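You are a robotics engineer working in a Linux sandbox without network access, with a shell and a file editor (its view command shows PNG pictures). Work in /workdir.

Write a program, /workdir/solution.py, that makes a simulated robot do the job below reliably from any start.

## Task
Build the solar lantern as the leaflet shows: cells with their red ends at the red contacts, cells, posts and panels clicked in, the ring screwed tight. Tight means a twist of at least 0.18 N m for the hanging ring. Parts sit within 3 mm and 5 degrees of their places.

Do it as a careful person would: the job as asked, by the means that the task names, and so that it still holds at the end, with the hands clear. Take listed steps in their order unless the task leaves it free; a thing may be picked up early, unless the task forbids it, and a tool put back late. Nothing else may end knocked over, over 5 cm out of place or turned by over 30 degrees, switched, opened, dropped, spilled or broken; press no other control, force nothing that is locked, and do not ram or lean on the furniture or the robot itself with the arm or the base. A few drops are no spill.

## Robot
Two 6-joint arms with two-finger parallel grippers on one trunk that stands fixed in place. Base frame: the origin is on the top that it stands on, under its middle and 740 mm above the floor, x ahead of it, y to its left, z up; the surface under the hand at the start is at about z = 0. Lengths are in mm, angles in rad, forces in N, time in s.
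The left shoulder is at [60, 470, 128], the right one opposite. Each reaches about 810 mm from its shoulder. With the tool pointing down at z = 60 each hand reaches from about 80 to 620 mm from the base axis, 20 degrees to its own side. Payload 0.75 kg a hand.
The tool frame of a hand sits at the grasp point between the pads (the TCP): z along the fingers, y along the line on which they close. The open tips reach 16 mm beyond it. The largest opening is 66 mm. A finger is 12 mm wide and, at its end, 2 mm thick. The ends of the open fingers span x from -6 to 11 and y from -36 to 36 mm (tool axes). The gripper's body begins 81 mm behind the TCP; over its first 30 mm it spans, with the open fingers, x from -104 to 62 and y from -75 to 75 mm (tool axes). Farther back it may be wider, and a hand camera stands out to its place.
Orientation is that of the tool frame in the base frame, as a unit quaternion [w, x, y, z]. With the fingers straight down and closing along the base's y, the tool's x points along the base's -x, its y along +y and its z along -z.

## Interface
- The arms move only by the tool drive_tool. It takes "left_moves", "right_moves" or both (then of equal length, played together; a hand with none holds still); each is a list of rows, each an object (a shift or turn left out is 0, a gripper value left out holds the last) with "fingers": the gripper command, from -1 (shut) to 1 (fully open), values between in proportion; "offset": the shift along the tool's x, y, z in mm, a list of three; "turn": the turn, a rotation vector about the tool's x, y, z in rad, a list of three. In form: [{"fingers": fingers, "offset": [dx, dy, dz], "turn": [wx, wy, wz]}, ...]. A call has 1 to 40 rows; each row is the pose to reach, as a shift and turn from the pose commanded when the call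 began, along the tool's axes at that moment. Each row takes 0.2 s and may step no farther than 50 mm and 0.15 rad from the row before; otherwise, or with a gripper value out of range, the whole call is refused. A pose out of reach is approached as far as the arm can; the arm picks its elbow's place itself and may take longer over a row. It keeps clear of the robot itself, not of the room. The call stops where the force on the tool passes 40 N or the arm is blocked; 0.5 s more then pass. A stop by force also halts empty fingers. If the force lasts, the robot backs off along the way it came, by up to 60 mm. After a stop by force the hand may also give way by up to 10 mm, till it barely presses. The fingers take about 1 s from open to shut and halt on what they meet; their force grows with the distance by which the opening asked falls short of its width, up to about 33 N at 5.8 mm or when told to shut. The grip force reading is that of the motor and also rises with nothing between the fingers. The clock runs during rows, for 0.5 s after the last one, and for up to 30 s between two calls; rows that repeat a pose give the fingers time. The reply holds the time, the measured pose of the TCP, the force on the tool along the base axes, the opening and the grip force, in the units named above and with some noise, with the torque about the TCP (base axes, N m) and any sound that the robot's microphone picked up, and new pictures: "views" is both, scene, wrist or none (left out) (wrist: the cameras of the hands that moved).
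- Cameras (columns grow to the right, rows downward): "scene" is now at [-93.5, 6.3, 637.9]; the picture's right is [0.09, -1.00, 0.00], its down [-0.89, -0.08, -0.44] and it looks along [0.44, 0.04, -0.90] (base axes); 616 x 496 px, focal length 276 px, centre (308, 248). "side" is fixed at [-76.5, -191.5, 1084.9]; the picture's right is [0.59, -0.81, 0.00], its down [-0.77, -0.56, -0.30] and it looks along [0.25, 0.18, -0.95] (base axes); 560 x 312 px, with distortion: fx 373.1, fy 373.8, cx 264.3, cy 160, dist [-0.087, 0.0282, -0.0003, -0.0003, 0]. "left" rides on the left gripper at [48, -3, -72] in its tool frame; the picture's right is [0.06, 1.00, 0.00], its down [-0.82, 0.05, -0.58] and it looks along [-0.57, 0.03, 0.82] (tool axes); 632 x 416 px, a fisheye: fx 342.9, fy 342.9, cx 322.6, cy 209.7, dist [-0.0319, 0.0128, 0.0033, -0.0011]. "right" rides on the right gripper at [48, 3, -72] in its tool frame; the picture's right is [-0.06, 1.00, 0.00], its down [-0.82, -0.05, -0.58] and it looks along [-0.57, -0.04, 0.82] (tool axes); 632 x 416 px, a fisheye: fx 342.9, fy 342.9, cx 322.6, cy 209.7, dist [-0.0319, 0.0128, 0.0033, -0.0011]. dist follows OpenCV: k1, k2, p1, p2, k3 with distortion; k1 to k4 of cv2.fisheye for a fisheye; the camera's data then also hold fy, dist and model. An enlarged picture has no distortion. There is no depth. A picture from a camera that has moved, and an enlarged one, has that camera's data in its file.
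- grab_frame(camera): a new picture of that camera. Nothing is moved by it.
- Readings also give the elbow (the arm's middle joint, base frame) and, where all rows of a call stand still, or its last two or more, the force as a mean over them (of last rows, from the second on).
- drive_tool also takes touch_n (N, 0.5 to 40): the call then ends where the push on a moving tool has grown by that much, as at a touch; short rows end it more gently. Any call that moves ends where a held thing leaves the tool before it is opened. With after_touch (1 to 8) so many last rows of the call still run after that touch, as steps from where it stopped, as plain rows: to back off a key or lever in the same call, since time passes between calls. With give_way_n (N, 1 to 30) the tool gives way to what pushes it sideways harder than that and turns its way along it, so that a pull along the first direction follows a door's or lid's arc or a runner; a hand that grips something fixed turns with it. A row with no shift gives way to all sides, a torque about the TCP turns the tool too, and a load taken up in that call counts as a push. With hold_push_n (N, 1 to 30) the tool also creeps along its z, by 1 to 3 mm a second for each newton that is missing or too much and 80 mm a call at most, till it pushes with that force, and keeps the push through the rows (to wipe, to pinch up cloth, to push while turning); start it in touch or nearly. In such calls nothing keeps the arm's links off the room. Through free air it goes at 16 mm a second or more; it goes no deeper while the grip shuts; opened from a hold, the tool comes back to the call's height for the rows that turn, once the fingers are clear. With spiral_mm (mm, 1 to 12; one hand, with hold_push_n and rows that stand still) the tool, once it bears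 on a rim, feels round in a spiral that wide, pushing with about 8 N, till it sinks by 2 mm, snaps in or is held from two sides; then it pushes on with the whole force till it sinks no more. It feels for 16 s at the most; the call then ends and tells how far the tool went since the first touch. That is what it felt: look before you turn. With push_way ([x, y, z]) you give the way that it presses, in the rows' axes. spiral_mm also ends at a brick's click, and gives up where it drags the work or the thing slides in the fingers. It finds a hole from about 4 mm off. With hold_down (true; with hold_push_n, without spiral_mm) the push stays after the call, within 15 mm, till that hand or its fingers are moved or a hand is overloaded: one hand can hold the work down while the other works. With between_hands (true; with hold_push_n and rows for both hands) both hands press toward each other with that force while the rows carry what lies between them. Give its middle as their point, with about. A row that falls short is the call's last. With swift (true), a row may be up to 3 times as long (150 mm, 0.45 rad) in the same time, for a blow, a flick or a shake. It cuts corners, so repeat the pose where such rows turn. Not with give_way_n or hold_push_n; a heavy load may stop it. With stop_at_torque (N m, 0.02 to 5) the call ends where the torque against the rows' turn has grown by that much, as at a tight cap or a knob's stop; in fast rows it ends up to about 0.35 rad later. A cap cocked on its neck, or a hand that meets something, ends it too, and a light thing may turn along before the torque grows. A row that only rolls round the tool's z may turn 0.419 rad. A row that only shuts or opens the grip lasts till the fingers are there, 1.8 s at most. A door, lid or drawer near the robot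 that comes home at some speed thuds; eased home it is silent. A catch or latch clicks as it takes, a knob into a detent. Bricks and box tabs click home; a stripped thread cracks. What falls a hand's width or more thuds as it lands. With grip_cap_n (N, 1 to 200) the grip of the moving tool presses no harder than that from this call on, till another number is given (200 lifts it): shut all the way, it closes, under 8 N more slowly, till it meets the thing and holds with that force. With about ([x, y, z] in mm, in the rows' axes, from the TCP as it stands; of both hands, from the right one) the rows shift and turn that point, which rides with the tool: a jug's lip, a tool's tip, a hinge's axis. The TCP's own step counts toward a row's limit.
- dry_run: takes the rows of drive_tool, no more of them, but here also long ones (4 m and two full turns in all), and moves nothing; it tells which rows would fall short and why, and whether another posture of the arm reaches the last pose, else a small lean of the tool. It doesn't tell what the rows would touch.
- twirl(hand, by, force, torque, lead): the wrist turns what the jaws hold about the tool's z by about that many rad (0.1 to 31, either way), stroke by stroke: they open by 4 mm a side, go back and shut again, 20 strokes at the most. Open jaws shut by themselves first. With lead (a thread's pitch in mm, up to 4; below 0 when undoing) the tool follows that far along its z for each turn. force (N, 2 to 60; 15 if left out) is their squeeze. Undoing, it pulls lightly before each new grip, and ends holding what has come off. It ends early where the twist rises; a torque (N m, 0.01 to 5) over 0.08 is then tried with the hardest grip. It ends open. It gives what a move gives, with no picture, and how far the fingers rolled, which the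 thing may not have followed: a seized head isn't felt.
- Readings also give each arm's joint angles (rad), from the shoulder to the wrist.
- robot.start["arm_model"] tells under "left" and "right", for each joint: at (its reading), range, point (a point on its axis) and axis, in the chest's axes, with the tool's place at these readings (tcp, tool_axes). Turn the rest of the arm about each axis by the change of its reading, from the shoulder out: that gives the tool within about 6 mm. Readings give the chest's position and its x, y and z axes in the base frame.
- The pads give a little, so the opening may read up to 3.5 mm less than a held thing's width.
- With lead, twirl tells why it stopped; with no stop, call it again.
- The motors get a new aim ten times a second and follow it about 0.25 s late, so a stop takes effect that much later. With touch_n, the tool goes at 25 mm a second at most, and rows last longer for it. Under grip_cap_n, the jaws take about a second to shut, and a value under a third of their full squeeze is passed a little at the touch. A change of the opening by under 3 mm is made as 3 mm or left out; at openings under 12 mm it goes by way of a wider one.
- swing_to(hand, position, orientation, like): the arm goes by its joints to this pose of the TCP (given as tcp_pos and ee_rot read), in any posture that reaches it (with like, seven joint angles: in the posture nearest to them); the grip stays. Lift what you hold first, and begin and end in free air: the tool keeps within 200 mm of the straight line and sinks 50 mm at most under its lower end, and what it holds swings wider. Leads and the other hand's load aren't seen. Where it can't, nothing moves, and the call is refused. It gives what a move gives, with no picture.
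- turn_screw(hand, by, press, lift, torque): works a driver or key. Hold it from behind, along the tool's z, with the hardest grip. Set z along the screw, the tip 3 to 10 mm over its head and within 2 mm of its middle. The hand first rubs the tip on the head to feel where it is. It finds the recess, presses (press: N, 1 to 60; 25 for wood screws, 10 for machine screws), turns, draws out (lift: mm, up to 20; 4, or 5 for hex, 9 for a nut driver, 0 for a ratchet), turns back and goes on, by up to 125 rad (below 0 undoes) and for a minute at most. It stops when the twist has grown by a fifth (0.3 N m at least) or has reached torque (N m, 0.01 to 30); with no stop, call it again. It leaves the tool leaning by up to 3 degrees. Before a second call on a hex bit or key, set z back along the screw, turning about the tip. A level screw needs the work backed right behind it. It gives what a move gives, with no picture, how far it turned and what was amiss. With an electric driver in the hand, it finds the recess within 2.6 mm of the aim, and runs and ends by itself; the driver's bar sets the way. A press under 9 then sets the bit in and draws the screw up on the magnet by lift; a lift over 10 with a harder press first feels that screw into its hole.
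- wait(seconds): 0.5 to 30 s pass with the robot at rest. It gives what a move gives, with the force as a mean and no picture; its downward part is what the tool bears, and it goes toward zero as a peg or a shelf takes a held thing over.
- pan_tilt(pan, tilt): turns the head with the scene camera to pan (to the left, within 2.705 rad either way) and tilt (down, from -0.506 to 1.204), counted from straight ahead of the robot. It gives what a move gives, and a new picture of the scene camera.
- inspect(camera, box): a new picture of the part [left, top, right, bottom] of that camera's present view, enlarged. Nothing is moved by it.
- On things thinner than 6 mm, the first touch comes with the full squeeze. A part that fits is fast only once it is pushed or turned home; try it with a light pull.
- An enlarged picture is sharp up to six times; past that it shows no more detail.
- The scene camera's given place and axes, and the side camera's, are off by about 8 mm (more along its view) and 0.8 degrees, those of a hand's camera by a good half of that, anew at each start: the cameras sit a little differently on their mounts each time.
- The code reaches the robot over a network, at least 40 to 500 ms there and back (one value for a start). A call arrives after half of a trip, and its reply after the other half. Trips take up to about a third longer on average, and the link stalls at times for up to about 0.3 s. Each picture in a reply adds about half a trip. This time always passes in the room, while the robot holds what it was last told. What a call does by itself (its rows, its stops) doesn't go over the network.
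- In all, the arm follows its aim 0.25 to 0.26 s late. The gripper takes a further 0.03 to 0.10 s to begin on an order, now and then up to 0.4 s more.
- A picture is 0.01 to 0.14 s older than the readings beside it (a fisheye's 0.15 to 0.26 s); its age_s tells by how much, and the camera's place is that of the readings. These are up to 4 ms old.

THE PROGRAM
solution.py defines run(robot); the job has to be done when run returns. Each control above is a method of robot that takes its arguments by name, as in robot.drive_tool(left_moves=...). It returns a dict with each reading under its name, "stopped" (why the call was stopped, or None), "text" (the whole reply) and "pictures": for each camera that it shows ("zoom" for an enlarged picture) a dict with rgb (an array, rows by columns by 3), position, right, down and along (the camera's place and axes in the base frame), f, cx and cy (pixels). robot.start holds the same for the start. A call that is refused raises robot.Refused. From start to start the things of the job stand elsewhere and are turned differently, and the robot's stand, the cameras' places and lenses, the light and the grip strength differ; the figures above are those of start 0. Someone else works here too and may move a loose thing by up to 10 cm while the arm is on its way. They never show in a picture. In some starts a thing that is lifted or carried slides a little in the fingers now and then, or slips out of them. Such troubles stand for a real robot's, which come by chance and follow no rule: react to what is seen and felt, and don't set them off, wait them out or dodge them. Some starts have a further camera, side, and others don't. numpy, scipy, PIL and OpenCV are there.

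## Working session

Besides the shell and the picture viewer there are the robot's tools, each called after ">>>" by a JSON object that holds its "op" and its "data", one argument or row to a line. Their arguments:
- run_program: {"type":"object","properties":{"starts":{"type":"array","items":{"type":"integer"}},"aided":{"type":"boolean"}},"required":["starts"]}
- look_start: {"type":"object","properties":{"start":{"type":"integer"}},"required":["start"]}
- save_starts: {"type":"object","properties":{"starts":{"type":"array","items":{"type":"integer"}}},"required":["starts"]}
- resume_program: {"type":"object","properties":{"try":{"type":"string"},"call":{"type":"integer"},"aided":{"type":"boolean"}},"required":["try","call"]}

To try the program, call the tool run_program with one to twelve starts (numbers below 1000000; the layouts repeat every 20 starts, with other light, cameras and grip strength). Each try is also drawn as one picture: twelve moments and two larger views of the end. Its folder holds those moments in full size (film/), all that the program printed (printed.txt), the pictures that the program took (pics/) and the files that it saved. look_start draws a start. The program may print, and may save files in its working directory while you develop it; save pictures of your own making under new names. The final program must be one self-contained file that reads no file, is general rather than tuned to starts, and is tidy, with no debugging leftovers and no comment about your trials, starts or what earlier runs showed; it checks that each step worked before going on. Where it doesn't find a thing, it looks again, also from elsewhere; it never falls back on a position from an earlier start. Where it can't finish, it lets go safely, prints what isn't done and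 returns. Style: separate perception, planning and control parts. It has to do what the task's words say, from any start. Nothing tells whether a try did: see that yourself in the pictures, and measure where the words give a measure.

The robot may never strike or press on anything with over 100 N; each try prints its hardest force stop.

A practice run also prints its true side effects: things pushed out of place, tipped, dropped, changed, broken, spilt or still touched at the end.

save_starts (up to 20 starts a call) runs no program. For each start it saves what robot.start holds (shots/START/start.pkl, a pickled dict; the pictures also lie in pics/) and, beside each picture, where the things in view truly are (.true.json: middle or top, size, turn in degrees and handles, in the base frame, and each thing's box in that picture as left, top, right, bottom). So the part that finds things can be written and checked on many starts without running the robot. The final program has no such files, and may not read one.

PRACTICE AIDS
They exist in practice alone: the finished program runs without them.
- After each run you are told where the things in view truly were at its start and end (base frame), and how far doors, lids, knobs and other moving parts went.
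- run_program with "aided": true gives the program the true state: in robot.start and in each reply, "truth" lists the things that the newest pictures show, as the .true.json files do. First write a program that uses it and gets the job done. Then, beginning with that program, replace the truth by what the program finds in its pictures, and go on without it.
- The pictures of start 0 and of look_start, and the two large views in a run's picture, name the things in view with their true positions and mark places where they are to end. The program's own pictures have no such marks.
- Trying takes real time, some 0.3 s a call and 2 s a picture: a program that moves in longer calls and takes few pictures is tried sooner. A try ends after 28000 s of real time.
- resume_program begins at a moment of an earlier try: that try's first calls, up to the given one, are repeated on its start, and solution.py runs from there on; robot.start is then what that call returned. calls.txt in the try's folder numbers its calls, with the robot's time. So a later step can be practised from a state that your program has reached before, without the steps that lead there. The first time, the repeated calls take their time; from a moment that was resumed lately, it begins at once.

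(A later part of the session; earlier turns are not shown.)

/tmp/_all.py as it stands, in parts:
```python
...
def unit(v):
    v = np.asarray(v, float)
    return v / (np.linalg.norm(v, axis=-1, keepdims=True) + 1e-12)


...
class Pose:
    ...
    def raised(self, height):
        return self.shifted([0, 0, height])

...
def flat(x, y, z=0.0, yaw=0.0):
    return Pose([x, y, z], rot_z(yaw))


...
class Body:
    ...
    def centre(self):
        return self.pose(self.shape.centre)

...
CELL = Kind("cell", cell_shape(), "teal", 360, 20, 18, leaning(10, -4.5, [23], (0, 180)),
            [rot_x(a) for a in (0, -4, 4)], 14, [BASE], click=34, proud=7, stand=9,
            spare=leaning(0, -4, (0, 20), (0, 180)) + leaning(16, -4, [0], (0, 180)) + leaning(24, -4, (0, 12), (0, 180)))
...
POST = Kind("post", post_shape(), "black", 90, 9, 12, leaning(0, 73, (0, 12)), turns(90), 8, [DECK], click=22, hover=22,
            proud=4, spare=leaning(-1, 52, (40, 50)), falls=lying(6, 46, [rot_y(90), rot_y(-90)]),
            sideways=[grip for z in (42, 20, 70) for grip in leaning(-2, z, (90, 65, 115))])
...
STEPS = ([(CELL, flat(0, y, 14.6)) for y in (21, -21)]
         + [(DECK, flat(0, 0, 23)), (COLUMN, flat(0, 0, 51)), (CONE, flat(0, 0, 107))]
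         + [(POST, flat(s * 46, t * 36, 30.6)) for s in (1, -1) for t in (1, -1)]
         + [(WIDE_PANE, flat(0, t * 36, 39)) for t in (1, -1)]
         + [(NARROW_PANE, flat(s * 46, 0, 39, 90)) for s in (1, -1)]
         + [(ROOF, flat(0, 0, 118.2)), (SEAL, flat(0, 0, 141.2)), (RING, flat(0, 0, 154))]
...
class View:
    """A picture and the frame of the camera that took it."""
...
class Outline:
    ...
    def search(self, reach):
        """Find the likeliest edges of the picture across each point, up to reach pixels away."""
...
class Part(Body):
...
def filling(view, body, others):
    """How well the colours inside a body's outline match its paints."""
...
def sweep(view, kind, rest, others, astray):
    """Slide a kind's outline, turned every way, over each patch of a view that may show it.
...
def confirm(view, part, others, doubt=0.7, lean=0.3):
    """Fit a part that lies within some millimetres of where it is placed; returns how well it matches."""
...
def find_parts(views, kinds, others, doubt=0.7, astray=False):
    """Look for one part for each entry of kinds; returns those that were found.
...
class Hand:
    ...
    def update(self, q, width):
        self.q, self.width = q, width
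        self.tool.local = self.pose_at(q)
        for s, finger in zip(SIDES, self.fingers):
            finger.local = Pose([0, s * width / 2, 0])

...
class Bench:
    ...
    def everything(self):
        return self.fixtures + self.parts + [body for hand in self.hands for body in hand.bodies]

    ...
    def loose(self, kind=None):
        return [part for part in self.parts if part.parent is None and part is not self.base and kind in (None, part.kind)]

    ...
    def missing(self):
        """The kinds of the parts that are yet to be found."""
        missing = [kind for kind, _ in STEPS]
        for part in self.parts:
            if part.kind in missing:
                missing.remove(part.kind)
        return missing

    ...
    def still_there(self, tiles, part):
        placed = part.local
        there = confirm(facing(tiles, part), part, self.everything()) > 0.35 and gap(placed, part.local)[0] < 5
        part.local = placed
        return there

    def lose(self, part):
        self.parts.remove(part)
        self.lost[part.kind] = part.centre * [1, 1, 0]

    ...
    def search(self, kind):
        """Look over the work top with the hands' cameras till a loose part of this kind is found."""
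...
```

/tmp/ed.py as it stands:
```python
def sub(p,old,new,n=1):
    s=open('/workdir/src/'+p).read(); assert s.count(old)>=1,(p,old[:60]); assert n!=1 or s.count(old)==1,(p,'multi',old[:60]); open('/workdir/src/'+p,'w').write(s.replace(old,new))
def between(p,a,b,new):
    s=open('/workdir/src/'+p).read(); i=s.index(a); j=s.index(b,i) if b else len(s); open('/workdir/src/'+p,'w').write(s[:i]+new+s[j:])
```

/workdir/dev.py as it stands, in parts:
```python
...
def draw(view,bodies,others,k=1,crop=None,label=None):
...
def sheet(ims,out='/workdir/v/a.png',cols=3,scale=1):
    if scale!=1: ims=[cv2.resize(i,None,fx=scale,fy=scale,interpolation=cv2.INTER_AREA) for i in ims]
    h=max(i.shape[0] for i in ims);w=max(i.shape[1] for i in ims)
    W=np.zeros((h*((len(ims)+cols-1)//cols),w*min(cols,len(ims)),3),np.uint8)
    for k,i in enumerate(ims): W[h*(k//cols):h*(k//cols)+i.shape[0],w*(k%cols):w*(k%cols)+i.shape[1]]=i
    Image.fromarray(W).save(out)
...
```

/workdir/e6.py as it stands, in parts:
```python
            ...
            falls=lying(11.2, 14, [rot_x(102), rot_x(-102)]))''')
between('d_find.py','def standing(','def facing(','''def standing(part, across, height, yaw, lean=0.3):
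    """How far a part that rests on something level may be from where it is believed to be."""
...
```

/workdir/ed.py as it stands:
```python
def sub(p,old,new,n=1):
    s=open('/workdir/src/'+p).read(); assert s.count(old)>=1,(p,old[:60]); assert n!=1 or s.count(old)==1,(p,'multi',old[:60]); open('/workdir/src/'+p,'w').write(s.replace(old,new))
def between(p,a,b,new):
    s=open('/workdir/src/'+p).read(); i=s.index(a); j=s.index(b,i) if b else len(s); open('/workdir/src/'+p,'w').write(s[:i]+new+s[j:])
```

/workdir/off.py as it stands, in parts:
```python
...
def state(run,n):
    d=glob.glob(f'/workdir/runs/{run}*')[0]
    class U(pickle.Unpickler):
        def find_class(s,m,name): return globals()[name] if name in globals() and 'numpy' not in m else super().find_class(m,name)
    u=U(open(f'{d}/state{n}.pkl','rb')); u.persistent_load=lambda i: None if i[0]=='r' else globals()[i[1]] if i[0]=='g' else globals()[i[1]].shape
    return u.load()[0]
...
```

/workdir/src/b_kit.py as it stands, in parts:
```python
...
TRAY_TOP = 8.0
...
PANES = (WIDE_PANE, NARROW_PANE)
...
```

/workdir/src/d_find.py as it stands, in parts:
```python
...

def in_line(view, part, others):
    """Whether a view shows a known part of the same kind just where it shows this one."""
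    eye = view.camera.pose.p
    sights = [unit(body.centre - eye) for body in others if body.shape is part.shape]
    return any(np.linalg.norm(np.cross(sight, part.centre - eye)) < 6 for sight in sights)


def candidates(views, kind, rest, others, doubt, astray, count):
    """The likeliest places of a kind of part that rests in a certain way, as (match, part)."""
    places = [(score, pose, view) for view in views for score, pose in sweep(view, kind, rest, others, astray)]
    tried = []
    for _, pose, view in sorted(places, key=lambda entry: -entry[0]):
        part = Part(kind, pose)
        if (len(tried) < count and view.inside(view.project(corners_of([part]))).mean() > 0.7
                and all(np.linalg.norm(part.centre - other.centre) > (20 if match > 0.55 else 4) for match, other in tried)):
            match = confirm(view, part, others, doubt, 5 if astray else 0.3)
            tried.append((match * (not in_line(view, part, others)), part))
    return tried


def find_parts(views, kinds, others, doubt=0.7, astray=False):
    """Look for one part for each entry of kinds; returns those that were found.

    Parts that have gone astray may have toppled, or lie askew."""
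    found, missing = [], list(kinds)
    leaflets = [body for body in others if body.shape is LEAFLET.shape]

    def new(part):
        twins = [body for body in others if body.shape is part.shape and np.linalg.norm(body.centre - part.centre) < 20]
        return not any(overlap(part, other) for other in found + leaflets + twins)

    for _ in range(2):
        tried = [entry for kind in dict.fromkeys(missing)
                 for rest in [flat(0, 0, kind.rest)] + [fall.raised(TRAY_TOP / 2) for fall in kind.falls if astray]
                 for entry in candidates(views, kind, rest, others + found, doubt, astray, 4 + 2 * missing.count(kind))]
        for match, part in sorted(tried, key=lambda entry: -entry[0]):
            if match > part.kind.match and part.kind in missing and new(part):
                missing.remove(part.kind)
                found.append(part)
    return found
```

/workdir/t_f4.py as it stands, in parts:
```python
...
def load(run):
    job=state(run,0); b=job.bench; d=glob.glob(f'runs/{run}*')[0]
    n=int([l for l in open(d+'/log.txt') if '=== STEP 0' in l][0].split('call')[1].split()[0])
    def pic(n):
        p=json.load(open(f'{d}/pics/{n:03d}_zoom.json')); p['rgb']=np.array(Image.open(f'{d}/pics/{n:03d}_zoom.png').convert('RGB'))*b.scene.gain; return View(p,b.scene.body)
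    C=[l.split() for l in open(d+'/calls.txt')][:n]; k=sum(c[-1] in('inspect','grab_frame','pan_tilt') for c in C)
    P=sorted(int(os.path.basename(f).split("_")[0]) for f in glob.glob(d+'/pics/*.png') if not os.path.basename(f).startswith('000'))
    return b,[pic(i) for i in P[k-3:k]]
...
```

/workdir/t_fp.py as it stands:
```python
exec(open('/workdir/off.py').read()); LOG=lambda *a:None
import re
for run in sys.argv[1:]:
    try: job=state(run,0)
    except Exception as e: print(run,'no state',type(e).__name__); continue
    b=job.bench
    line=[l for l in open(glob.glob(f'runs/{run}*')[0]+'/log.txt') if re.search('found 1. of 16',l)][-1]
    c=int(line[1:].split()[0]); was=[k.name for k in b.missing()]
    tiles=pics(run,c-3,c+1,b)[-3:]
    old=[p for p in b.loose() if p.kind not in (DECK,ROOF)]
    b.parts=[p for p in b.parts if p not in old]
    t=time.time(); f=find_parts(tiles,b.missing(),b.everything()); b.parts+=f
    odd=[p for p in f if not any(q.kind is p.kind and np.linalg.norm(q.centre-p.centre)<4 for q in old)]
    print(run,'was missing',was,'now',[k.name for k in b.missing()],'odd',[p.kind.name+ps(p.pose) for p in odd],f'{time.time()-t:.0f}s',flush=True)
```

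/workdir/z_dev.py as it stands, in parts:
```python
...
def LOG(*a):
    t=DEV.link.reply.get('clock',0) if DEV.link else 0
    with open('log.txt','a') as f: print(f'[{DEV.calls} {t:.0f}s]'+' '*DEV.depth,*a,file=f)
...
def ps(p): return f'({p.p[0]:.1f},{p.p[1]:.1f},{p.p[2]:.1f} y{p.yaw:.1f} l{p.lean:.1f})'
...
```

```bash
cd /workdir && cat >> off.py <<'E'
def pics_at(run,calls,cam):
    d=glob.glob(f'/workdir/runs/{run}*')[0]
    L=[l.split() for l in open(d+'/calls.txt') if l[0].isdigit()]
    idx=[int(l[0]) for l in L if l[3] in ('inspect','grab_frame','pan_tilt')]
    F=sorted((f for f in glob.glob(f'{d}/pics/*.png') if not os.path.basename(f).startswith('000_')),key=lambda f:int(os.path.basename(f).split('_')[0]))
    out=[]
    for c in calls:
        f=F[idx.index(c)]; j=json.load(open(f[:-3]+'json')); j.setdefault('f',j.get('fx'))
        out.append(View(dict(j,rgb=np.array(Image.open(f).convert('RGB'))*cam.gain),cam.body))
    return out
E
sed -i 's/tiles=pics(run,c-3,c+1,b)\[-3:\]/tiles=pics_at(run,[c-2,c-1,c],b.scene)/' t_fp.py; python3 t_fp.py 056_start138 056_start137 055_start131 054_start109 055_start121 049_start97
```

```text
056_start138 was missing ['wide pane', 'narrow pane'] now ['wide pane', 'narrow pane'] odd [] 26s
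056_start137 was missing ['wide pane'] now ['wide pane'] odd [] 22s
055_start131 was missing ['narrow pane'] now ['narrow pane'] odd [] 20s
054_start109 was missing ['wide pane'] now ['wide pane'] odd [] 21s
055_start121 was missing ['solar panel'] now ['solar panel'] odd [] 18s
049_start97 was missing ['wide pane'] now ['wide pane'] odd [] 21s
```

```bash
cd /workdir && cat > t_fp2.py <<'E'
exec(open('/workdir/off.py').read()); LOG=lambda *a:None
import re
for run in sys.argv[1:]:
    job=state(run,0); b=job.bench
    line=[l for l in open(glob.glob(f'runs/{run}*')[0]+'/log.txt') if re.search('found 1. of 16',l)][-1]
    c=int(line[1:].split()[0])
    tiles=pics_at(run,[c-2,c-1,c],b.scene); O=b.everything()
    for kind in set(b.missing()):
        t=time.time(); places=sorted([(s,p,v) for v in tiles for s,p in sweep(v,kind,flat(0,0,kind.rest),O,False)],key=lambda e:-e[0])
        print(run,kind.name,len(places),f'{time.time()-t:.1f}s'); t=time.time()
        for s,p,v in places[:8]:
            part=Part(kind,p); f=filling(v,part,O); m=confirm(v,part,O)
            print('  ',f'{s:.2f}',ps(p),f'fill {f:.2f} -> {m:.2f}',ps(part.pose),f'{filling(v,part,O):.2f}')
E
python3 t_fp2.py 056_start138 056_start137 055_start131 054_start109 055_start121 049_start97
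```

```text
056_start138 narrow pane 2080 4.4s
   0.43 (-10.5,-157.6,8.0 y-90.0 l0.0) fill 0.38 -> 0.63 (-12.6,-149.8,8.0 y-90.1 l0.4) 0.45
   0.42 (-11.4,-184.9,8.0 y-90.0 l0.0) fill 0.44 -> 0.65 (-11.2,-184.8,8.0 y-90.5 l0.7) 0.45
   0.42 (-10.7,-176.2,8.0 y-90.0 l0.0) fill 0.37 -> 0.64 (-11.6,-172.7,8.0 y-90.5 l0.4) 0.45
   0.42 (-11.2,-162.1,8.0 y-90.0 l0.0) fill 0.44 -> 0.63 (-12.6,-160.8,8.0 y-90.4 l0.4) 0.43
   0.41 (-11.9,-151.8,8.0 y-90.0 l0.0) fill 0.43 -> 0.60 (-14.4,-153.7,8.0 y-90.1 l1.7) 0.41
   0.41 (-11.3,-177.8,8.0 y-90.0 l0.0) fill 0.42 -> 0.69 (-11.7,-178.7,8.0 y-90.5 l0.4) 0.48
   0.39 (-11.1,-149.3,8.0 y-90.0 l0.0) fill 0.39 -> 0.63 (-12.0,-150.9,8.0 y-90.2 l0.1) 0.45
   0.36 (-27.1,343.9,8.0 y-38.6 l0.0) fill 0.72 -> 0.59 (-27.9,347.6,8.0 y-40.3 l0.5) 0.68
056_start138 wide pane 2727 5.6s
   0.46 (-12.0,-164.6,8.0 y-90.0 l0.0) fill 0.44 -> 0.55 (-12.1,-169.5,8.0 y-90.2 l0.1) 0.42
   0.45 (-11.3,-174.9,8.0 y-90.0 l0.0) fill 0.43 -> 0.64 (-12.3,-169.3,8.0 y-90.3 l0.1) 0.45
   0.45 (-11.3,-170.7,8.0 y-90.0 l0.0) fill 0.45 -> 0.64 (-12.3,-169.1,8.0 y-90.2 l0.1) 0.45
   0.44 (-11.2,-165.0,8.0 y-90.0 l0.0) fill 0.41 -> 0.63 (-14.2,-168.2,8.0 y-90.2 l1.5) 0.42
   0.41 (-10.7,-177.6,8.0 y-90.0 l0.0) fill 0.38 -> 0.48 (-13.1,-180.5,8.0 y-90.2 l0.6) 0.40
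   0.40 (-11.1,-149.3,8.0 y-90.0 l0.0) fill 0.42 -> 0.61 (-11.6,-153.3,8.0 y-90.1 l0.3) 0.46
   0.39 (-18.9,-163.8,8.0 y-90.0 l0.0) fill 0.40 -> 0.57 (-17.5,-171.3,8.0 y-90.4 l2.3) 0.43
   0.38 (-11.0,-143.6,8.0 y-90.0 l0.0) fill 0.44 -> 0.51 (-12.6,-139.5,8.0 y-90.2 l0.4) 0.48
056_start137 wide pane 2509 4.6s
   0.45 (-5.2,-167.3,8.0 y-90.0 l0.0) fill 0.40 -> 0.62 (-6.5,-165.7,8.0 y-89.9 l0.1) 0.42
   0.43 (-13.4,-166.3,8.0 y-90.0 l0.0) fill 0.42 -> 0.61 (-14.6,-165.3,7.9 y-89.9 l0.3) 0.46
   0.43 (-14.0,-171.2,8.0 y-90.0 l0.0) fill 0.44 -> 0.65 (-14.2,-169.5,8.0 y-90.0 l0.7) 0.46
   0.43 (-5.7,-173.6,8.0 y-90.0 l0.0) fill 0.40 -> 0.62 (-5.7,-172.2,8.0 y-90.1 l0.7) 0.43
   0.42 (-5.6,-166.5,8.0 y-90.0 l0.0) fill 0.38 -> 0.62 (-7.0,-163.0,8.0 y-90.0 l0.2) 0.44
   0.42 (-13.4,-160.6,8.0 y-90.0 l0.0) fill 0.41 -> 0.60 (-13.2,-165.2,8.0 y-90.0 l1.3) 0.45
   0.37 (10.4,-320.9,8.0 y0.0 l0.0) fill 0.21 -> 0.27 (17.9,-323.3,8.0 y0.8 l1.4) 0.18
   0.37 (-5.5,-149.3,8.0 y-90.0 l0.0) fill 0.39 -> 0.52 (-7.4,-141.5,8.0 y-89.7 l0.5) 0.49
055_start131 narrow pane 1993 4.0s
   0.43 (130.2,283.4,8.0 y51.4 l0.0) fill 0.12 -> 0.13 (123.9,287.6,8.0 y55.1 l0.3) 0.19
   0.42 (-13.7,-164.2,8.0 y-90.0 l0.0) fill 0.41 -> 0.62 (-9.8,-164.6,8.0 y-90.4 l3.6) 0.38
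   0.41 (-5.4,-156.7,8.0 y-90.0 l0.0) fill 0.37 -> 0.60 (-6.9,-159.6,7.9 y-90.2 l0.3) 0.42
   0.41 (-4.7,-190.9,8.0 y-90.0 l0.0) fill 0.39 -> 0.64 (-5.4,-198.0,8.0 y-90.0 l0.8) 0.43
   0.41 (-13.8,-169.9,8.0 y-90.0 l0.0) fill 0.41 -> 0.60 (-13.8,-173.8,8.0 y-90.2 l0.8) 0.42
   0.40 (-4.6,-163.9,8.0 y-90.0 l0.0) fill 0.39 -> 0.58 (-10.2,-160.6,8.0 y-90.2 l2.7) 0.40
   0.40 (-4.7,-186.6,8.0 y-90.0 l0.0) fill 0.41 -> 0.62 (-6.9,-188.5,8.0 y-90.0 l0.3) 0.44
   0.39 (136.1,186.7,8.0 y38.6 l0.0) fill 0.11 -> 0.09 (141.6,180.3,8.0 y40.1 l0.7) 0.14
054_start109 wide pane 2515 5.4s
   0.45 (-13.1,-168.6,8.0 y-90.0 l0.0) fill 0.43 -> 0.67 (-14.5,-162.6,8.0 y-89.8 l0.0) 0.51
   0.45 (-14.4,-174.2,8.0 y-90.0 l0.0) fill 0.48 -> 0.66 (-13.0,-169.5,8.0 y-89.7 l1.0) 0.48
   0.44 (-14.2,-165.2,8.0 y-90.0 l0.0) fill 0.47 -> 0.65 (-12.9,-165.0,8.1 y-89.9 l1.2) 0.48
   0.43 (-14.2,-189.9,8.0 y-90.0 l0.0) fill 0.49 -> 0.66 (-15.9,-183.0,8.0 y-89.7 l1.1) 0.46
   0.41 (-14.1,-171.0,8.0 y-90.0 l0.0) fill 0.45 -> 0.65 (-13.6,-165.0,8.0 y-89.6 l0.6) 0.48
   0.39 (-22.5,-165.8,8.0 y-90.0 l0.0) fill 0.47 -> 0.61 (-22.9,-165.2,7.9 y-89.6 l0.1) 0.47
   0.36 (-14.7,-148.5,8.0 y-90.0 l0.0) fill 0.51 -> 0.61 (-15.3,-154.2,8.0 y-89.5 l0.6) 0.49
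   0.34 (102.9,179.6,8.0 y40.0 l0.0) fill 0.12 -> 0.09 (99.2,184.3,8.0 y44.6 l0.6) 0.19
055_start121 solar panel 1198 1.9s
   0.42 (14.6,-192.4,16.0 y-90.0 l0.0) fill 0.42 -> 0.38 (18.4,-192.9,16.1 y-82.4 l0.0) 0.56
   0.41 (173.3,-210.1,16.0 y-90.0 l0.0) fill 0.22 -> 0.41 (171.7,-206.9,16.1 y-89.8 l0.1) 0.25
   0.40 (173.4,-221.9,16.0 y-90.0 l0.0) fill 0.22 -> 0.40 (171.7,-218.7,16.1 y-89.8 l0.1) 0.25
   0.40 (14.5,-171.1,16.0 y-90.0 l0.0) fill 0.33 -> 0.30 (19.1,-169.5,15.9 y-97.9 l0.1) 0.44
   0.40 (49.1,158.9,16.0 y4.7 l0.0) fill 0.15 -> 0.23 (49.5,161.9,16.0 y0.1 l0.0) 0.13
   0.39 (14.6,-193.3,16.0 y-90.0 l0.0) fill 0.42 -> 0.44 (13.3,-191.9,16.2 y-90.4 l0.1) 0.38
   0.39 (173.2,-200.7,16.0 y-90.0 l0.0) fill 0.21 -> 0.37 (171.6,-196.0,16.1 y-89.6 l0.1) 0.24
   0.39 (173.3,-217.5,16.0 y-90.0 l0.0) fill 0.22 -> 0.40 (171.7,-217.1,16.2 y-89.9 l0.1) 0.25
049_start97 wide pane 2509 5.1s
   0.45 (-6.0,-166.1,8.0 y-90.0 l0.0) fill 0.43 -> 0.65 (-5.9,-164.6,8.0 y-90.0 l0.9) 0.48
   0.43 (-6.1,-171.8,8.0 y-90.0 l0.0) fill 0.43 -> 0.58 (-7.7,-170.7,8.0 y-89.9 l0.5) 0.45
   0.42 (-6.0,-169.9,8.0 y-90.0 l0.0) fill 0.45 -> 0.67 (-6.4,-162.5,8.0 y-89.9 l0.5) 0.50
   0.41 (-14.4,-165.0,8.0 y-90.0 l0.0) fill 0.48 -> 0.63 (-18.8,-165.4,8.0 y-89.9 l2.4) 0.53
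   0.41 (-14.4,-174.4,8.0 y-90.0 l0.0) fill 0.49 -> 0.69 (-14.3,-175.8,8.0 y-90.0 l0.9) 0.51
   0.39 (-14.6,-187.2,8.0 y-90.0 l0.0) fill 0.50 -> 0.68 (-13.4,-181.6,8.0 y-90.1 l1.6) 0.50
   0.37 (-5.7,-149.9,8.0 y-90.0 l0.0) fill 0.45 -> 0.58 (-6.1,-150.0,8.0 y-89.8 l0.7) 0.51
   0.36 (10.4,-320.5,8.0 y0.0 l0.0) fill 0.22 -> 0.29 (17.4,-322.6,8.0 y0.7 l1.4) 0.20
```

```bash
cd /workdir && cat > t_fp2.py <<'E'
exec(open('/workdir/off.py').read()); LOG=lambda *a:None
import re
for run in sys.argv[1:]:
    job=state(run,0); b=job.bench
    line=[l for l in open(glob.glob(f'runs/{run}*')[0]+'/log.txt') if re.search('found 1. of 16',l)][-1]
    c=int(line[1:].split()[0])
    tiles=pics_at(run,[c-2,c-1,c],b.scene); O=b.everything()
    for kind in set(b.missing()):
        t=time.time(); places=sorted([(s,p,v) for v in tiles for s,p in sweep(v,kind,flat(0,0,kind.rest),O,False)],key=lambda e:-e[0])
        t=time.time(); R=sorted([(s*filling(v,Part(kind,p),O),i,s,p,v) for i,(s,p,v) in enumerate(places[:300])],key=lambda e:-e[0])
        print(run,kind.name,len(places),f'{time.time()-t:.1f}s')
        for sf,i,s,p,v in R[:6]:
            part=Part(kind,p); m=confirm(v,part,O)
            print('  ',i,f'{s:.2f}',ps(p),f'fill {sf/s:.2f} -> {m:.2f}',ps(part.pose),f'{filling(v,part,O):.2f}')
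E
python3 t_fp2.py 056_start138 056_start137 055_start131 054_start109 055_start121 049_start97
```

```text
056_start138 narrow pane 2080 1.9s
   7 0.36 (-27.1,343.9,8.0 y-38.6 l0.0) fill 0.72 -> 0.59 (-27.9,347.6,8.0 y-40.3 l0.5) 0.68
   28 0.28 (261.7,230.1,8.0 y-90.0 l0.0) fill 0.90 -> 0.82 (257.5,228.0,8.1 y-92.3 l2.1) 0.89
   8 0.35 (-23.1,342.0,8.0 y-38.6 l0.0) fill 0.69 -> 0.56 (-24.0,346.1,8.0 y-40.7 l0.5) 0.67
   51 0.26 (262.7,230.2,8.0 y-90.0 l0.0) fill 0.90 -> 0.83 (259.6,228.5,8.0 y-92.0 l0.7) 0.91
   40 0.27 (43.8,141.9,8.0 y0.0 l0.0) fill 0.80 -> 0.51 (29.8,144.9,8.0 y-2.4 l0.3) 0.74
   41 0.26 (66.6,140.9,8.0 y0.0 l0.0) fill 0.79 -> 0.54 (54.5,143.4,8.0 y-3.0 l0.5) 0.74
056_start138 wide pane 2727 1.6s
   23 0.29 (7.4,143.1,8.0 y0.0 l0.0) fill 0.82 -> 0.47 (1.6,143.7,8.0 y-2.2 l0.2) 0.82
   22 0.29 (1.7,144.0,8.0 y0.0 l0.0) fill 0.81 -> 0.51 (1.4,146.1,8.0 y-2.4 l0.3) 0.77
   11 0.32 (-32.5,349.6,8.0 y-40.0 l0.0) fill 0.70 -> 0.55 (-32.2,351.9,8.0 y-40.8 l0.2) 0.67
   8 0.33 (-27.1,345.3,8.0 y-40.0 l0.0) fill 0.67 -> 0.56 (-31.6,352.6,8.0 y-40.8 l0.5) 0.67
   29 0.28 (45.3,142.1,8.0 y0.0 l0.0) fill 0.79 -> 0.58 (40.1,143.4,8.0 y-4.5 l0.2) 0.77
   31 0.28 (54.4,141.4,8.0 y0.0 l0.0) fill 0.79 -> 0.49 (50.6,144.8,8.0 y-2.3 l0.2) 0.72
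056_start137 wide pane 2509 1.6s
   17 0.32 (266.8,344.0,8.0 y-90.0 l0.0) fill 0.87 -> 0.92 (263.0,343.0,7.8 y-86.4 l0.7) 0.91
   8 0.36 (-23.8,338.8,8.0 y-40.0 l0.0) fill 0.60 -> 0.58 (-30.2,346.5,8.0 y-39.8 l0.1) 0.60
   11 0.33 (-37.2,345.3,8.0 y-30.0 l0.0) fill 0.65 -> 0.57 (-35.0,351.3,8.0 y-38.9 l0.5) 0.61
   38 0.28 (12.2,127.6,8.0 y0.0 l0.0) fill 0.77 -> 0.37 (-2.8,126.7,8.0 y3.9 l0.0) 0.76
   15 0.32 (-33.2,346.3,8.0 y-40.0 l0.0) fill 0.64 -> 0.59 (-35.2,351.1,8.0 y-38.5 l0.4) 0.61
   96 0.24 (10.5,123.8,8.0 y0.0 l0.0) fill 0.83 -> 0.47 (13.0,125.7,8.0 y4.8 l0.6) 0.80
055_start131 narrow pane 1993 1.7s
   13 0.36 (291.8,229.3,8.0 y-90.0 l0.0) fill 0.90 -> 0.89 (291.6,229.5,8.0 y-86.2 l0.7) 0.90
   19 0.33 (292.4,229.3,8.0 y-90.0 l0.0) fill 0.91 -> 0.93 (292.1,229.6,8.0 y-86.3 l0.2) 0.91
   20 0.33 (291.8,229.3,8.0 y-90.0 l0.0) fill 0.90 -> 0.89 (291.6,229.5,8.0 y-86.2 l0.7) 0.90
   22 0.32 (293.8,229.5,8.0 y-77.1 l0.0) fill 0.85 -> 0.90 (291.9,229.5,8.0 y-86.3 l0.5) 0.90
   29 0.31 (290.4,229.1,8.0 y-77.1 l0.0) fill 0.87 -> 0.93 (292.0,229.6,8.0 y-86.3 l0.3) 0.91
   26 0.31 (289.8,229.0,8.0 y-77.1 l0.0) fill 0.84 -> 0.90 (291.7,229.5,8.0 y-86.4 l0.6) 0.90
054_start109 wide pane 2515 1.5s
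   30 0.27 (269.5,348.3,8.0 y-90.0 l0.0) fill 0.88 -> 0.94 (263.9,347.0,8.0 y-85.7 l2.0) 0.91
   14 0.32 (-35.7,345.8,8.0 y-40.0 l0.0) fill 0.70 -> 0.60 (-38.0,350.0,8.0 y-39.6 l0.2) 0.68
   8 0.33 (-26.1,338.4,8.0 y-40.0 l0.0) fill 0.65 -> 0.48 (-32.6,345.1,8.0 y-39.8 l0.0) 0.67
   1 0.45 (-14.4,-174.2,8.0 y-90.0 l0.0) fill 0.48 -> 0.66 (-13.0,-169.5,8.0 y-89.7 l1.0) 0.48
   3 0.43 (-14.2,-189.9,8.0 y-90.0 l0.0) fill 0.49 -> 0.66 (-15.9,-183.0,8.0 y-89.7 l1.1) 0.46
   2 0.44 (-14.2,-165.2,8.0 y-90.0 l0.0) fill 0.47 -> 0.65 (-12.9,-165.0,8.1 y-89.9 l1.2) 0.48
055_start121 solar panel 1198 1.9s
   14 0.36 (26.7,-192.3,16.0 y-90.0 l0.0) fill 0.86 -> 0.94 (27.7,-191.7,16.5 y-89.9 l0.2) 0.88
   16 0.36 (26.7,-191.7,16.0 y-90.0 l0.0) fill 0.86 -> 0.94 (27.8,-191.5,16.3 y-90.0 l0.2) 0.88
   11 0.38 (28.2,-190.3,16.0 y-80.5 l0.0) fill 0.80 -> 0.59 (25.7,-191.8,16.1 y-85.0 l0.0) 0.84
   31 0.32 (28.3,-205.7,16.0 y-80.5 l0.0) fill 0.84 -> 0.50 (26.6,-205.8,16.1 y-84.1 l0.0) 0.85
   29 0.33 (28.2,-192.5,16.0 y-80.5 l0.0) fill 0.81 -> 0.61 (25.5,-192.1,16.3 y-85.4 l0.1) 0.84
   52 0.29 (26.8,-205.5,16.0 y-90.0 l0.0) fill 0.87 -> 0.49 (26.6,-206.0,16.1 y-84.1 l0.0) 0.85
049_start97 wide pane 2509 1.5s
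   16 0.30 (264.6,344.3,8.0 y-90.0 l0.0) fill 0.88 -> 0.94 (262.0,342.1,7.9 y-86.3 l0.8) 0.91
   34 0.28 (13.7,126.6,8.0 y0.0 l0.0) fill 0.80 -> 0.42 (7.3,124.7,8.0 y4.4 l0.3) 0.82
   20 0.30 (62.8,128.6,8.0 y0.0 l0.0) fill 0.75 -> 0.12 (57.7,134.6,8.0 y4.2 l0.6) 0.39
   26 0.29 (81.5,130.0,8.0 y0.0 l0.0) fill 0.76 -> 0.61 (62.5,128.5,8.0 y4.3 l0.1) 0.76
   8 0.34 (-26.1,338.4,8.0 y-40.0 l0.0) fill 0.64 -> 0.59 (-32.4,345.9,8.0 y-39.5 l0.5) 0.62
   58 0.25 (9.1,123.3,8.0 y0.0 l0.0) fill 0.85 -> 0.43 (9.9,124.4,8.0 y4.0 l0.1) 0.82
```

```bash
cd /workdir && cat > /tmp/p.py <<'E'
from ed import *
sub('d_find.py','''    tried = []
    for _, pose, view in sorted(places, key=lambda entry: -entry[0]):
        part = Part(kind, pose)
''','''    places = [(score, Part(kind, pose), view) for score, pose, view in sorted(places, key=lambda entry: -entry[0])[:200]]
    tried = []
    for _, part, view in sorted(places, key=lambda entry: -entry[0] * filling(entry[2], entry[1], others)):
''')
sub('d_find.py','''        twins = [body for body in others if body.shape is part.shape and np.linalg.norm(body.centre - part.centre) < 20]
''','''        twins = [body for body in others if mistakable(body, part) and np.linalg.norm(body.centre - part.centre) < 20]
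''')
sub('d_find.py','''def in_line(view, part, others):
    """Whether a view shows a known part of the same kind just where it shows this one."""
    eye = view.camera.pose.p
    sights = [unit(body.centre - eye) for body in others if body.shape is part.shape]
''','''def mistakable(body, part):
    """Whether a body could be taken for a part, at least when it is half hidden."""
    return isinstance(body, Part) and (body.kind is part.kind or {body.kind, part.kind} <= set(PANES))


def in_line(view, part, others):
    """Whether a view shows a known part of this sort just where it shows this one."""
    eye = view.camera.pose.p
    sights = [unit(body.centre - eye) for body in others if mistakable(body, part)]
''')
sub('d_find.py','''    for _ in range(2):
        tried = [entry for kind in dict.fromkeys(missing)
                 for rest in [flat(0, 0, kind.rest)] + [fall.raised(TRAY_TOP / 2) for fall in kind.falls if astray]
                 for entry in candidates(views, kind, rest, others + found, doubt, astray, 4 + 2 * missing.count(kind))]
''','''    for effort in (4, 10):
        tried = [entry for kind in dict.fromkeys(missing)
                 for rest in [flat(0, 0, kind.rest)] + [fall.raised(TRAY_TOP / 2) for fall in kind.falls if astray]
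                 for entry in candidates(views, kind, rest, others + found, doubt, astray, effort + 2 * missing.count(kind))]
''')
E
python3 /tmp/p.py; grep -n "dataclass" src/b_kit.py; (python3 t_fp.py 056_start138 056_start137 055_start131 054_start109 055_start121 049_start97 > /tmp/a.txt &  python3 t_fp.py 056_start133 056_start134 056_start135 056_start136 055_start122 045_start85 043_start66 043_start71 > /tmp/b.txt; wait); cat /tmp/a.txt /tmp/b.txt
```

```text
174:@dataclass(eq=False)
056_start138 was missing ['wide pane', 'narrow pane'] now [] odd ['wide pane(262.7,339.5,8.0 y-92.3 l1.8)', 'narrow pane(257.5,228.0,8.1 y-92.3 l2.1)'] 26s
056_start137 was missing ['wide pane'] now [] odd ['wide pane(263.0,343.0,7.8 y-86.4 l0.7)'] 29s
055_start131 was missing ['narrow pane'] now [] odd ['narrow pane(291.6,229.5,8.0 y-86.2 l0.7)'] 30s
054_start109 was missing ['wide pane'] now [] odd ['wide pane(263.9,347.0,8.0 y-85.7 l2.0)'] 28s
055_start121 was missing ['solar panel'] now [] odd ['solar panel(27.7,-191.7,16.5 y-89.9 l0.2)'] 27s
049_start97 was missing ['wide pane'] now [] odd ['wide pane(262.0,342.1,7.9 y-86.3 l0.8)'] 27s
056_start133 was missing [] now [] odd [] 27s
056_start134 was missing [] now [] odd [] 26s
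056_start135 was missing [] now [] odd [] 28s
056_start136 was missing [] now [] odd ['solar panel(23.0,-192.8,16.5 y-89.8 l0.2)'] 30s
055_start122 was missing [] now [] odd [] 29s
045_start85 was missing ['solar panel'] now [] odd ['solar panel(22.1,-191.3,16.5 y-90.6 l0.2)'] 27s
043_start66 was missing ['solar panel'] now [] odd ['solar panel(24.5,-192.5,16.4 y-90.3 l0.2)'] 22s
043_start71 was missing ['narrow pane'] now [] odd ['narrow pane(292.5,229.6,8.0 y-86.2 l0.0)'] 23s
```

```bash
cd /workdir && grep -h -B6 "LANDED" runs/055_start122/log.txt | cut -c1-230 | head -40; sed -n 170,182p runs/055_start122/calls.txt >/dev/null
```

```text
[219 386s]   confirm post 0.63
[219 386s]   confirm LED column 0.64
[219 386s]   confirm post 0.62
[219 386s]   confirm post 0.62
[219 386s]   confirm post 0.63
[220 386s]   found 1 of 1 [88, 89, 90, 91] deck(170.4,-83.1,6.9 y72.2 l4.4)
[221 386s]  LANDED [([176.0, -80.0, 18.0], -108.0, 4, [-1.0, 37.0])] seen ['(170.4,-83.1,6.9 y72.2 l4.4)']
--
[296 510s]   confirm post 0.63
[296 510s]   confirm LED column 0.00
[296 510s]   confirm post 0.63
[296 510s]   confirm post 0.60
[296 510s]   confirm post 0.62
[297 510s]   found 1 of 1 [115, 116, 117, 118] LED column(271.9,-288.8,15.9 y-3.5 l89.2)
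[298 510s]  LANDED [([272.0, -314.0, 19.0], -1.0, 90, [5.0, 34.0])] seen ['(271.9,-288.8,15.9 y-3.5 l89.2)']
--
[860 1354s]   track roof [287] 0.72/532 | 0.72/533 | 0.72/533  => -0.8 -1.2 0.2 |0.0 0.1 -0.0
[860 1354s]  > survey
[863 1354s]   confirm solar panel 0.90
[863 1354s]   confirm solar panel 0.58
[863 1354s]   confirm ring 0.06
[864 1354s]   found 1 of 1 [288, 289, 290, 291] ring(120.0,-57.3,16.0 y72.0 l103.5)
[865 1354s]  LANDED [] seen ['(120.0,-57.3,16.0 y72.0 l103.5)']
```

```bash
cd /workdir && cat > t_fa.py <<'E'
exec(open('/workdir/off.py').read()); LOG=lambda *a:None
import re
for run in sys.argv[1:]:
    L=open(glob.glob(f'runs/{run}*')[0]+'/log.txt').read().split('\n')
    try: j0=state(run,0)
    except Exception: continue
    for i,l in enumerate(L):
        if 'LANDED' not in l: continue
        k=max(j for j in range(i) if re.search(r'=== STEP \d+r',L[j])); st=re.search(r'STEP (\d+r\d+)',L[k])[1]
        s=max(j for j in range(i) if '> survey' in L[j]); c0=int(L[s][1:].split()[0])
        f=[j for j in range(s,i) if 'found' in L[j]][-1]; n=len(re.search(r'\[([\d, ]+)\]',L[f][10:])[1].split(',')); c1=int(L[f][1:].split()[0])
        job=state(run,st); b=job.bench; kind=STEPS[job.done][0]
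        for h,h0 in zip(b.hands,j0.bench.hands): h.update(h0.q,h0.width)
        views=pics_at(run,[c0+1,c0+2,c0+3]+list(range(c1-(n-3)+1,c1+1)),b.scene)
        for p in [p for p in b.loose() if not b.still_there(views[:3],p)]: b.lose(p)
        t=time.time(); r=find_parts(views,b.missing(),b.everything(),astray=True)
        tr=re.findall(r'\(\[([-\d., ]+)\]',l)
        old=re.sub(r'.*\] ','',L[f])
        print(run,st,kind.name,'| true',tr[:1] if kind not in (POST,CELL) else [x for x in tr if abs(float(x.split(',')[2])-55)>3 and float(x.split(',')[2])<70],'| old',old[:70],'| new',[(p.kind.name,p.centre.round().tolist(),round(p.pose.lean)) for p in r],f'{time.time()-t:.0f}s',flush=True)
E
(python3 t_fa.py 055_start12{1,2,3,4,5,6} 056_start13{3,4} > /tmp/a.txt 2>&1 &  python3 t_fa.py 055_start12{7,8} 055_start13{0,1,2} 056_start13{5,6,7} > /tmp/b.txt 2>&1; wait); cat /tmp/a.txt /tmp/b.txt | sed 's/055_start//; s/\.0\b//g'
```

```text
121 5r1 post | true ['130, 151, 14'] | old solar panel(26.1,-192.6,16.1 y-86.1 l8.7); post(138.2,199.6,10.5 y101. | new [('solar panel', [28, -192, 19], 7), ('post', [140, 153, 5], 97)] 18s
121 6r1 post | true ['169, 110, 27'] | old post(149.6,142.3,10.1 y-108.1 l81.2) | new [('post', [182, 110, 17], 82)] 22s
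121 14r1 seal | true ['162, -255, 12'] | old seal(168.5,-255.3,7.8 y-0.5 l1.3) | new [('seal', [168, -255, 12], 1)] 0s
121 15r1 ring | true [] | old ring(145.7,-46.6,16.1 y-4.7 l101.6) | new [('ring', [204, -30, 33], 10)] 26s
122 2r1 deck | true ['176, -80, 18'] | old deck(170.4,-83.1,6.9 y72.2 l4.4) | new [('deck', [171, -82, 21], 4)] 26s
122 3r1 LED column | true ['272, -314, 19'] | old LED column(271.9,-288.8,15.9 y-3.5 l89.2) | new [('LED column', [273, -318, 14], 89)] 4s
122 15r1 ring | true [] | old ring(120,-57.3,16 y72 l103.5) | new [('ring', [144, -65, 8], 103)] 23s
123 1r1 cell | true ['45, 236, 19', '228, 27, 16'] | old cell(40.6,235,19.9 y85.4 l1.7) | new [('cell', [41, 234, 20], 2)] 5s
123 15r1 ring | true [] | old ring(79.7,-91.8,15.5 y-72 l103.7) | new [('ring', [56, -99, 10], 104)] 24s
124 3r1 LED column | true ['262, -316, 36'] | old LED column(260.3,-319.8,8 y-0.7 l1) | new [('LED column', [260, -319, 36], 1)] 3s
124 5r1 post | true [] | old  | new [] 0s
124 15r1 ring | true [] | old ring(132.4,78,16.3 y3.6 l100.7) | new [('ring', [133, 53, 12], 101)] 26s
125 1r1 cell | true ['114, 274, 17', '219, 17, 15'] | old cell(118.7,272.1,19.6 y-90.7 l2.4) | new [('cell', [119, 273, 20], 2)] 6s
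126 0r1 cell | true ['42, 338, 20', '31, 216, 17'] | old cell(35.9,214.1,20 y-148.8 l2.3) | new [('cell', [37, 214, 20], 2)] 5s
126 8r1 post | true ['170, 351, 14'] | old post(164.6,308,10 y-165.4 l90.3) | new [('post', [179, 352, 10], 90)] 17s
056_start133 15r1 ring | true [] | old ring(88.9,-18.5,13.6 y-25 l102) | new [('ring', [78, -40, 8], 102)] 27s
056_start134 15r1 ring | true [] | old ring(80.4,-81.9,16.3 y72.5 l103.7) | new [('ring', [104, -89, 10], 104)] 23s
127 1r1 cell | true ['46, 323, 19', '230, 28, 16'] | old  | new [] 0s
127 8r1 post | true ['131, 297, 24'] | old post(131.3,352.8,10.2 y103.9 l93.6) | new [('post', [136, 307, 7], 94)] 9s
127 13r1 roof | true ['204, -81, 52'] | old  | new [] 12s
128 5r1 post | true ['166, 157, 47'] | old post(164.1,153.6,9 y19.1 l0.9) | new [('post', [164, 153, 56], 1)] 16s
128 8r1 post | true [] | old post(179.1,256.4,9 y-2.8 l0.7) | new [('post', [179, 256, 55], 1)] 20s
128 15r1 ring | true [] | old ring(161.2,-39.5,16.6 y19.6 l103.9) | new [('ring', [170, -62, 11], 104)] 24s
130 7r1 post | true [] | old post(165.1,231.5,9 y12.6 l0.7) | new [('post', [165, 231, 55], 1)] 14s
130 8r1 post | true ['130, 124, 6'] | old post(163.1,139.9,15.4 y111.3 l88.9) | new [('post', [207, -34, 55], 1)] 18s
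130 14r1 seal | true ['176, -162, 12'] | old seal(168.5,-160.4,7.7 y-0.5 l2.8) | new [('seal', [168, -160, 12], 3)] 0s
130 15r1 ring | true [] | old ring(85.8,-64.5,7.9 y-95.2 l1.2) | new [('ring', [85, -64, 33], 1)] 24s
131 1r1 cell | true ['-29, -31, 9', '224, 22, 16'] | old  | new [('narrow pane', [292, 230, 49], 1)] 17s
132 4r1 mirror cone | true ['229, -246, 26'] | old mirror cone(228.9,-243.6,18.6 y-0.5 l1.1) | new [('mirror cone', [229, -244, 26], 1)] 4s
132 8r1 post | true [] | old post(136.2,302.3,9 y-2.5 l0.8) | new [('post', [136, 302, 55], 1)] 17s
132 15r1 ring | true [] | old ring(99.3,-53,13.5 y24.9 l102.7) | new [('ring', [110, -75, 8], 103)] 21s
132 16r1 solar panel | true [] | old  | new [] 12s
056_start135 15r1 ring | true [] | old ring(87.8,-76,7.9 y85 l1.1) | new [('ring', [87, -76, 33], 1)] 26s
056_start136 15r1 ring | true [] | old ring(58.1,-9.6,16.4 y-81.8 l102.6) | new [('ring', [82, -6, 11], 103)] 24s
056_start137 15r1 ring | true [] | old  | new [] 0s
```

```bash
cd /workdir && cat > t_fb.py <<'E'
exec(open('/workdir/off.py').read()); LOG=lambda *a:None
import re
ims=[]
for arg in sys.argv[1:]:
    run,st=arg.split(':')
    L=open(glob.glob(f'runs/{run}*')[0]+'/log.txt').read().split('\n'); j0=state(run,0)
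    k=[j for j in range(len(L)) if f'=== STEP {st} ' in L[j]][0]
    s=min(j for j in range(k,len(L)) if '> survey' in L[j]); c0=int(L[s][1:].split()[0])
    f=min(j for j in range(s,len(L)) if 'found' in L[j]); n=len(re.search(r'\[([\d, ]+)\]',L[f][10:])[1].split(',')); c1=int(L[f][1:].split()[0])
    job=state(run,st); b=job.bench; kind=STEPS[job.done][0]
    for h,h0 in zip(b.hands,j0.bench.hands): h.update(h0.q,h0.width)
    views=pics_at(run,[c0+1,c0+2,c0+3]+list(range(c1-(n-3)+1,c1+1)),b.scene)
    for p in [p for p in b.loose() if not b.still_there(views[:3],p)]: b.lose(p)
    O=b.everything(); T=[]
    for rest in [flat(0,0,kind.rest)]+[fall.raised(TRAY_TOP/2) for fall in kind.falls]:
        T+=candidates(views,kind,rest,O,0.7,True,6)
    T.sort(key=lambda e:-e[0])
    for m,p in T[:6]: print(arg,f'{m:.2f}',p.centre.round(),round(p.pose.lean))
    v=views[1]; ims.append(draw(v,[p for m,p in T[:3]],O,1)); ims.append(draw(views[-1],[p for m,p in T[:3]],O,1))
sheet(ims,cols=2)
E
python3 t_fb.py 055_start121:15r1 055_start130:8r1
```

```text
055_start121:15r1 0.87 [204. -30.  33.] 10
055_start121:15r1 0.72 [148. -22.   8.] 102
055_start121:15r1 0.52 [150. -15.  20.] 82
055_start121:15r1 0.49 [149. -12.  20.] 83
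055_start121:15r1 0.48 [143. -34.  32.] 13
055_start121:15r1 0.42 [150. -12.  13.] 102
055_start130:8r1 0.49 [207. -34.  55.] 1
055_start130:8r1 0.46 [120. 121.  16.] 89
055_start130:8r1 0.45 [120. 122.  16.] 87
055_start130:8r1 0.40 [122. 123.  13.] 90
055_start130:8r1 0.40 [122. 122.  12.] 91
055_start130:8r1 0.39 [113. 118.  15.] 88
```

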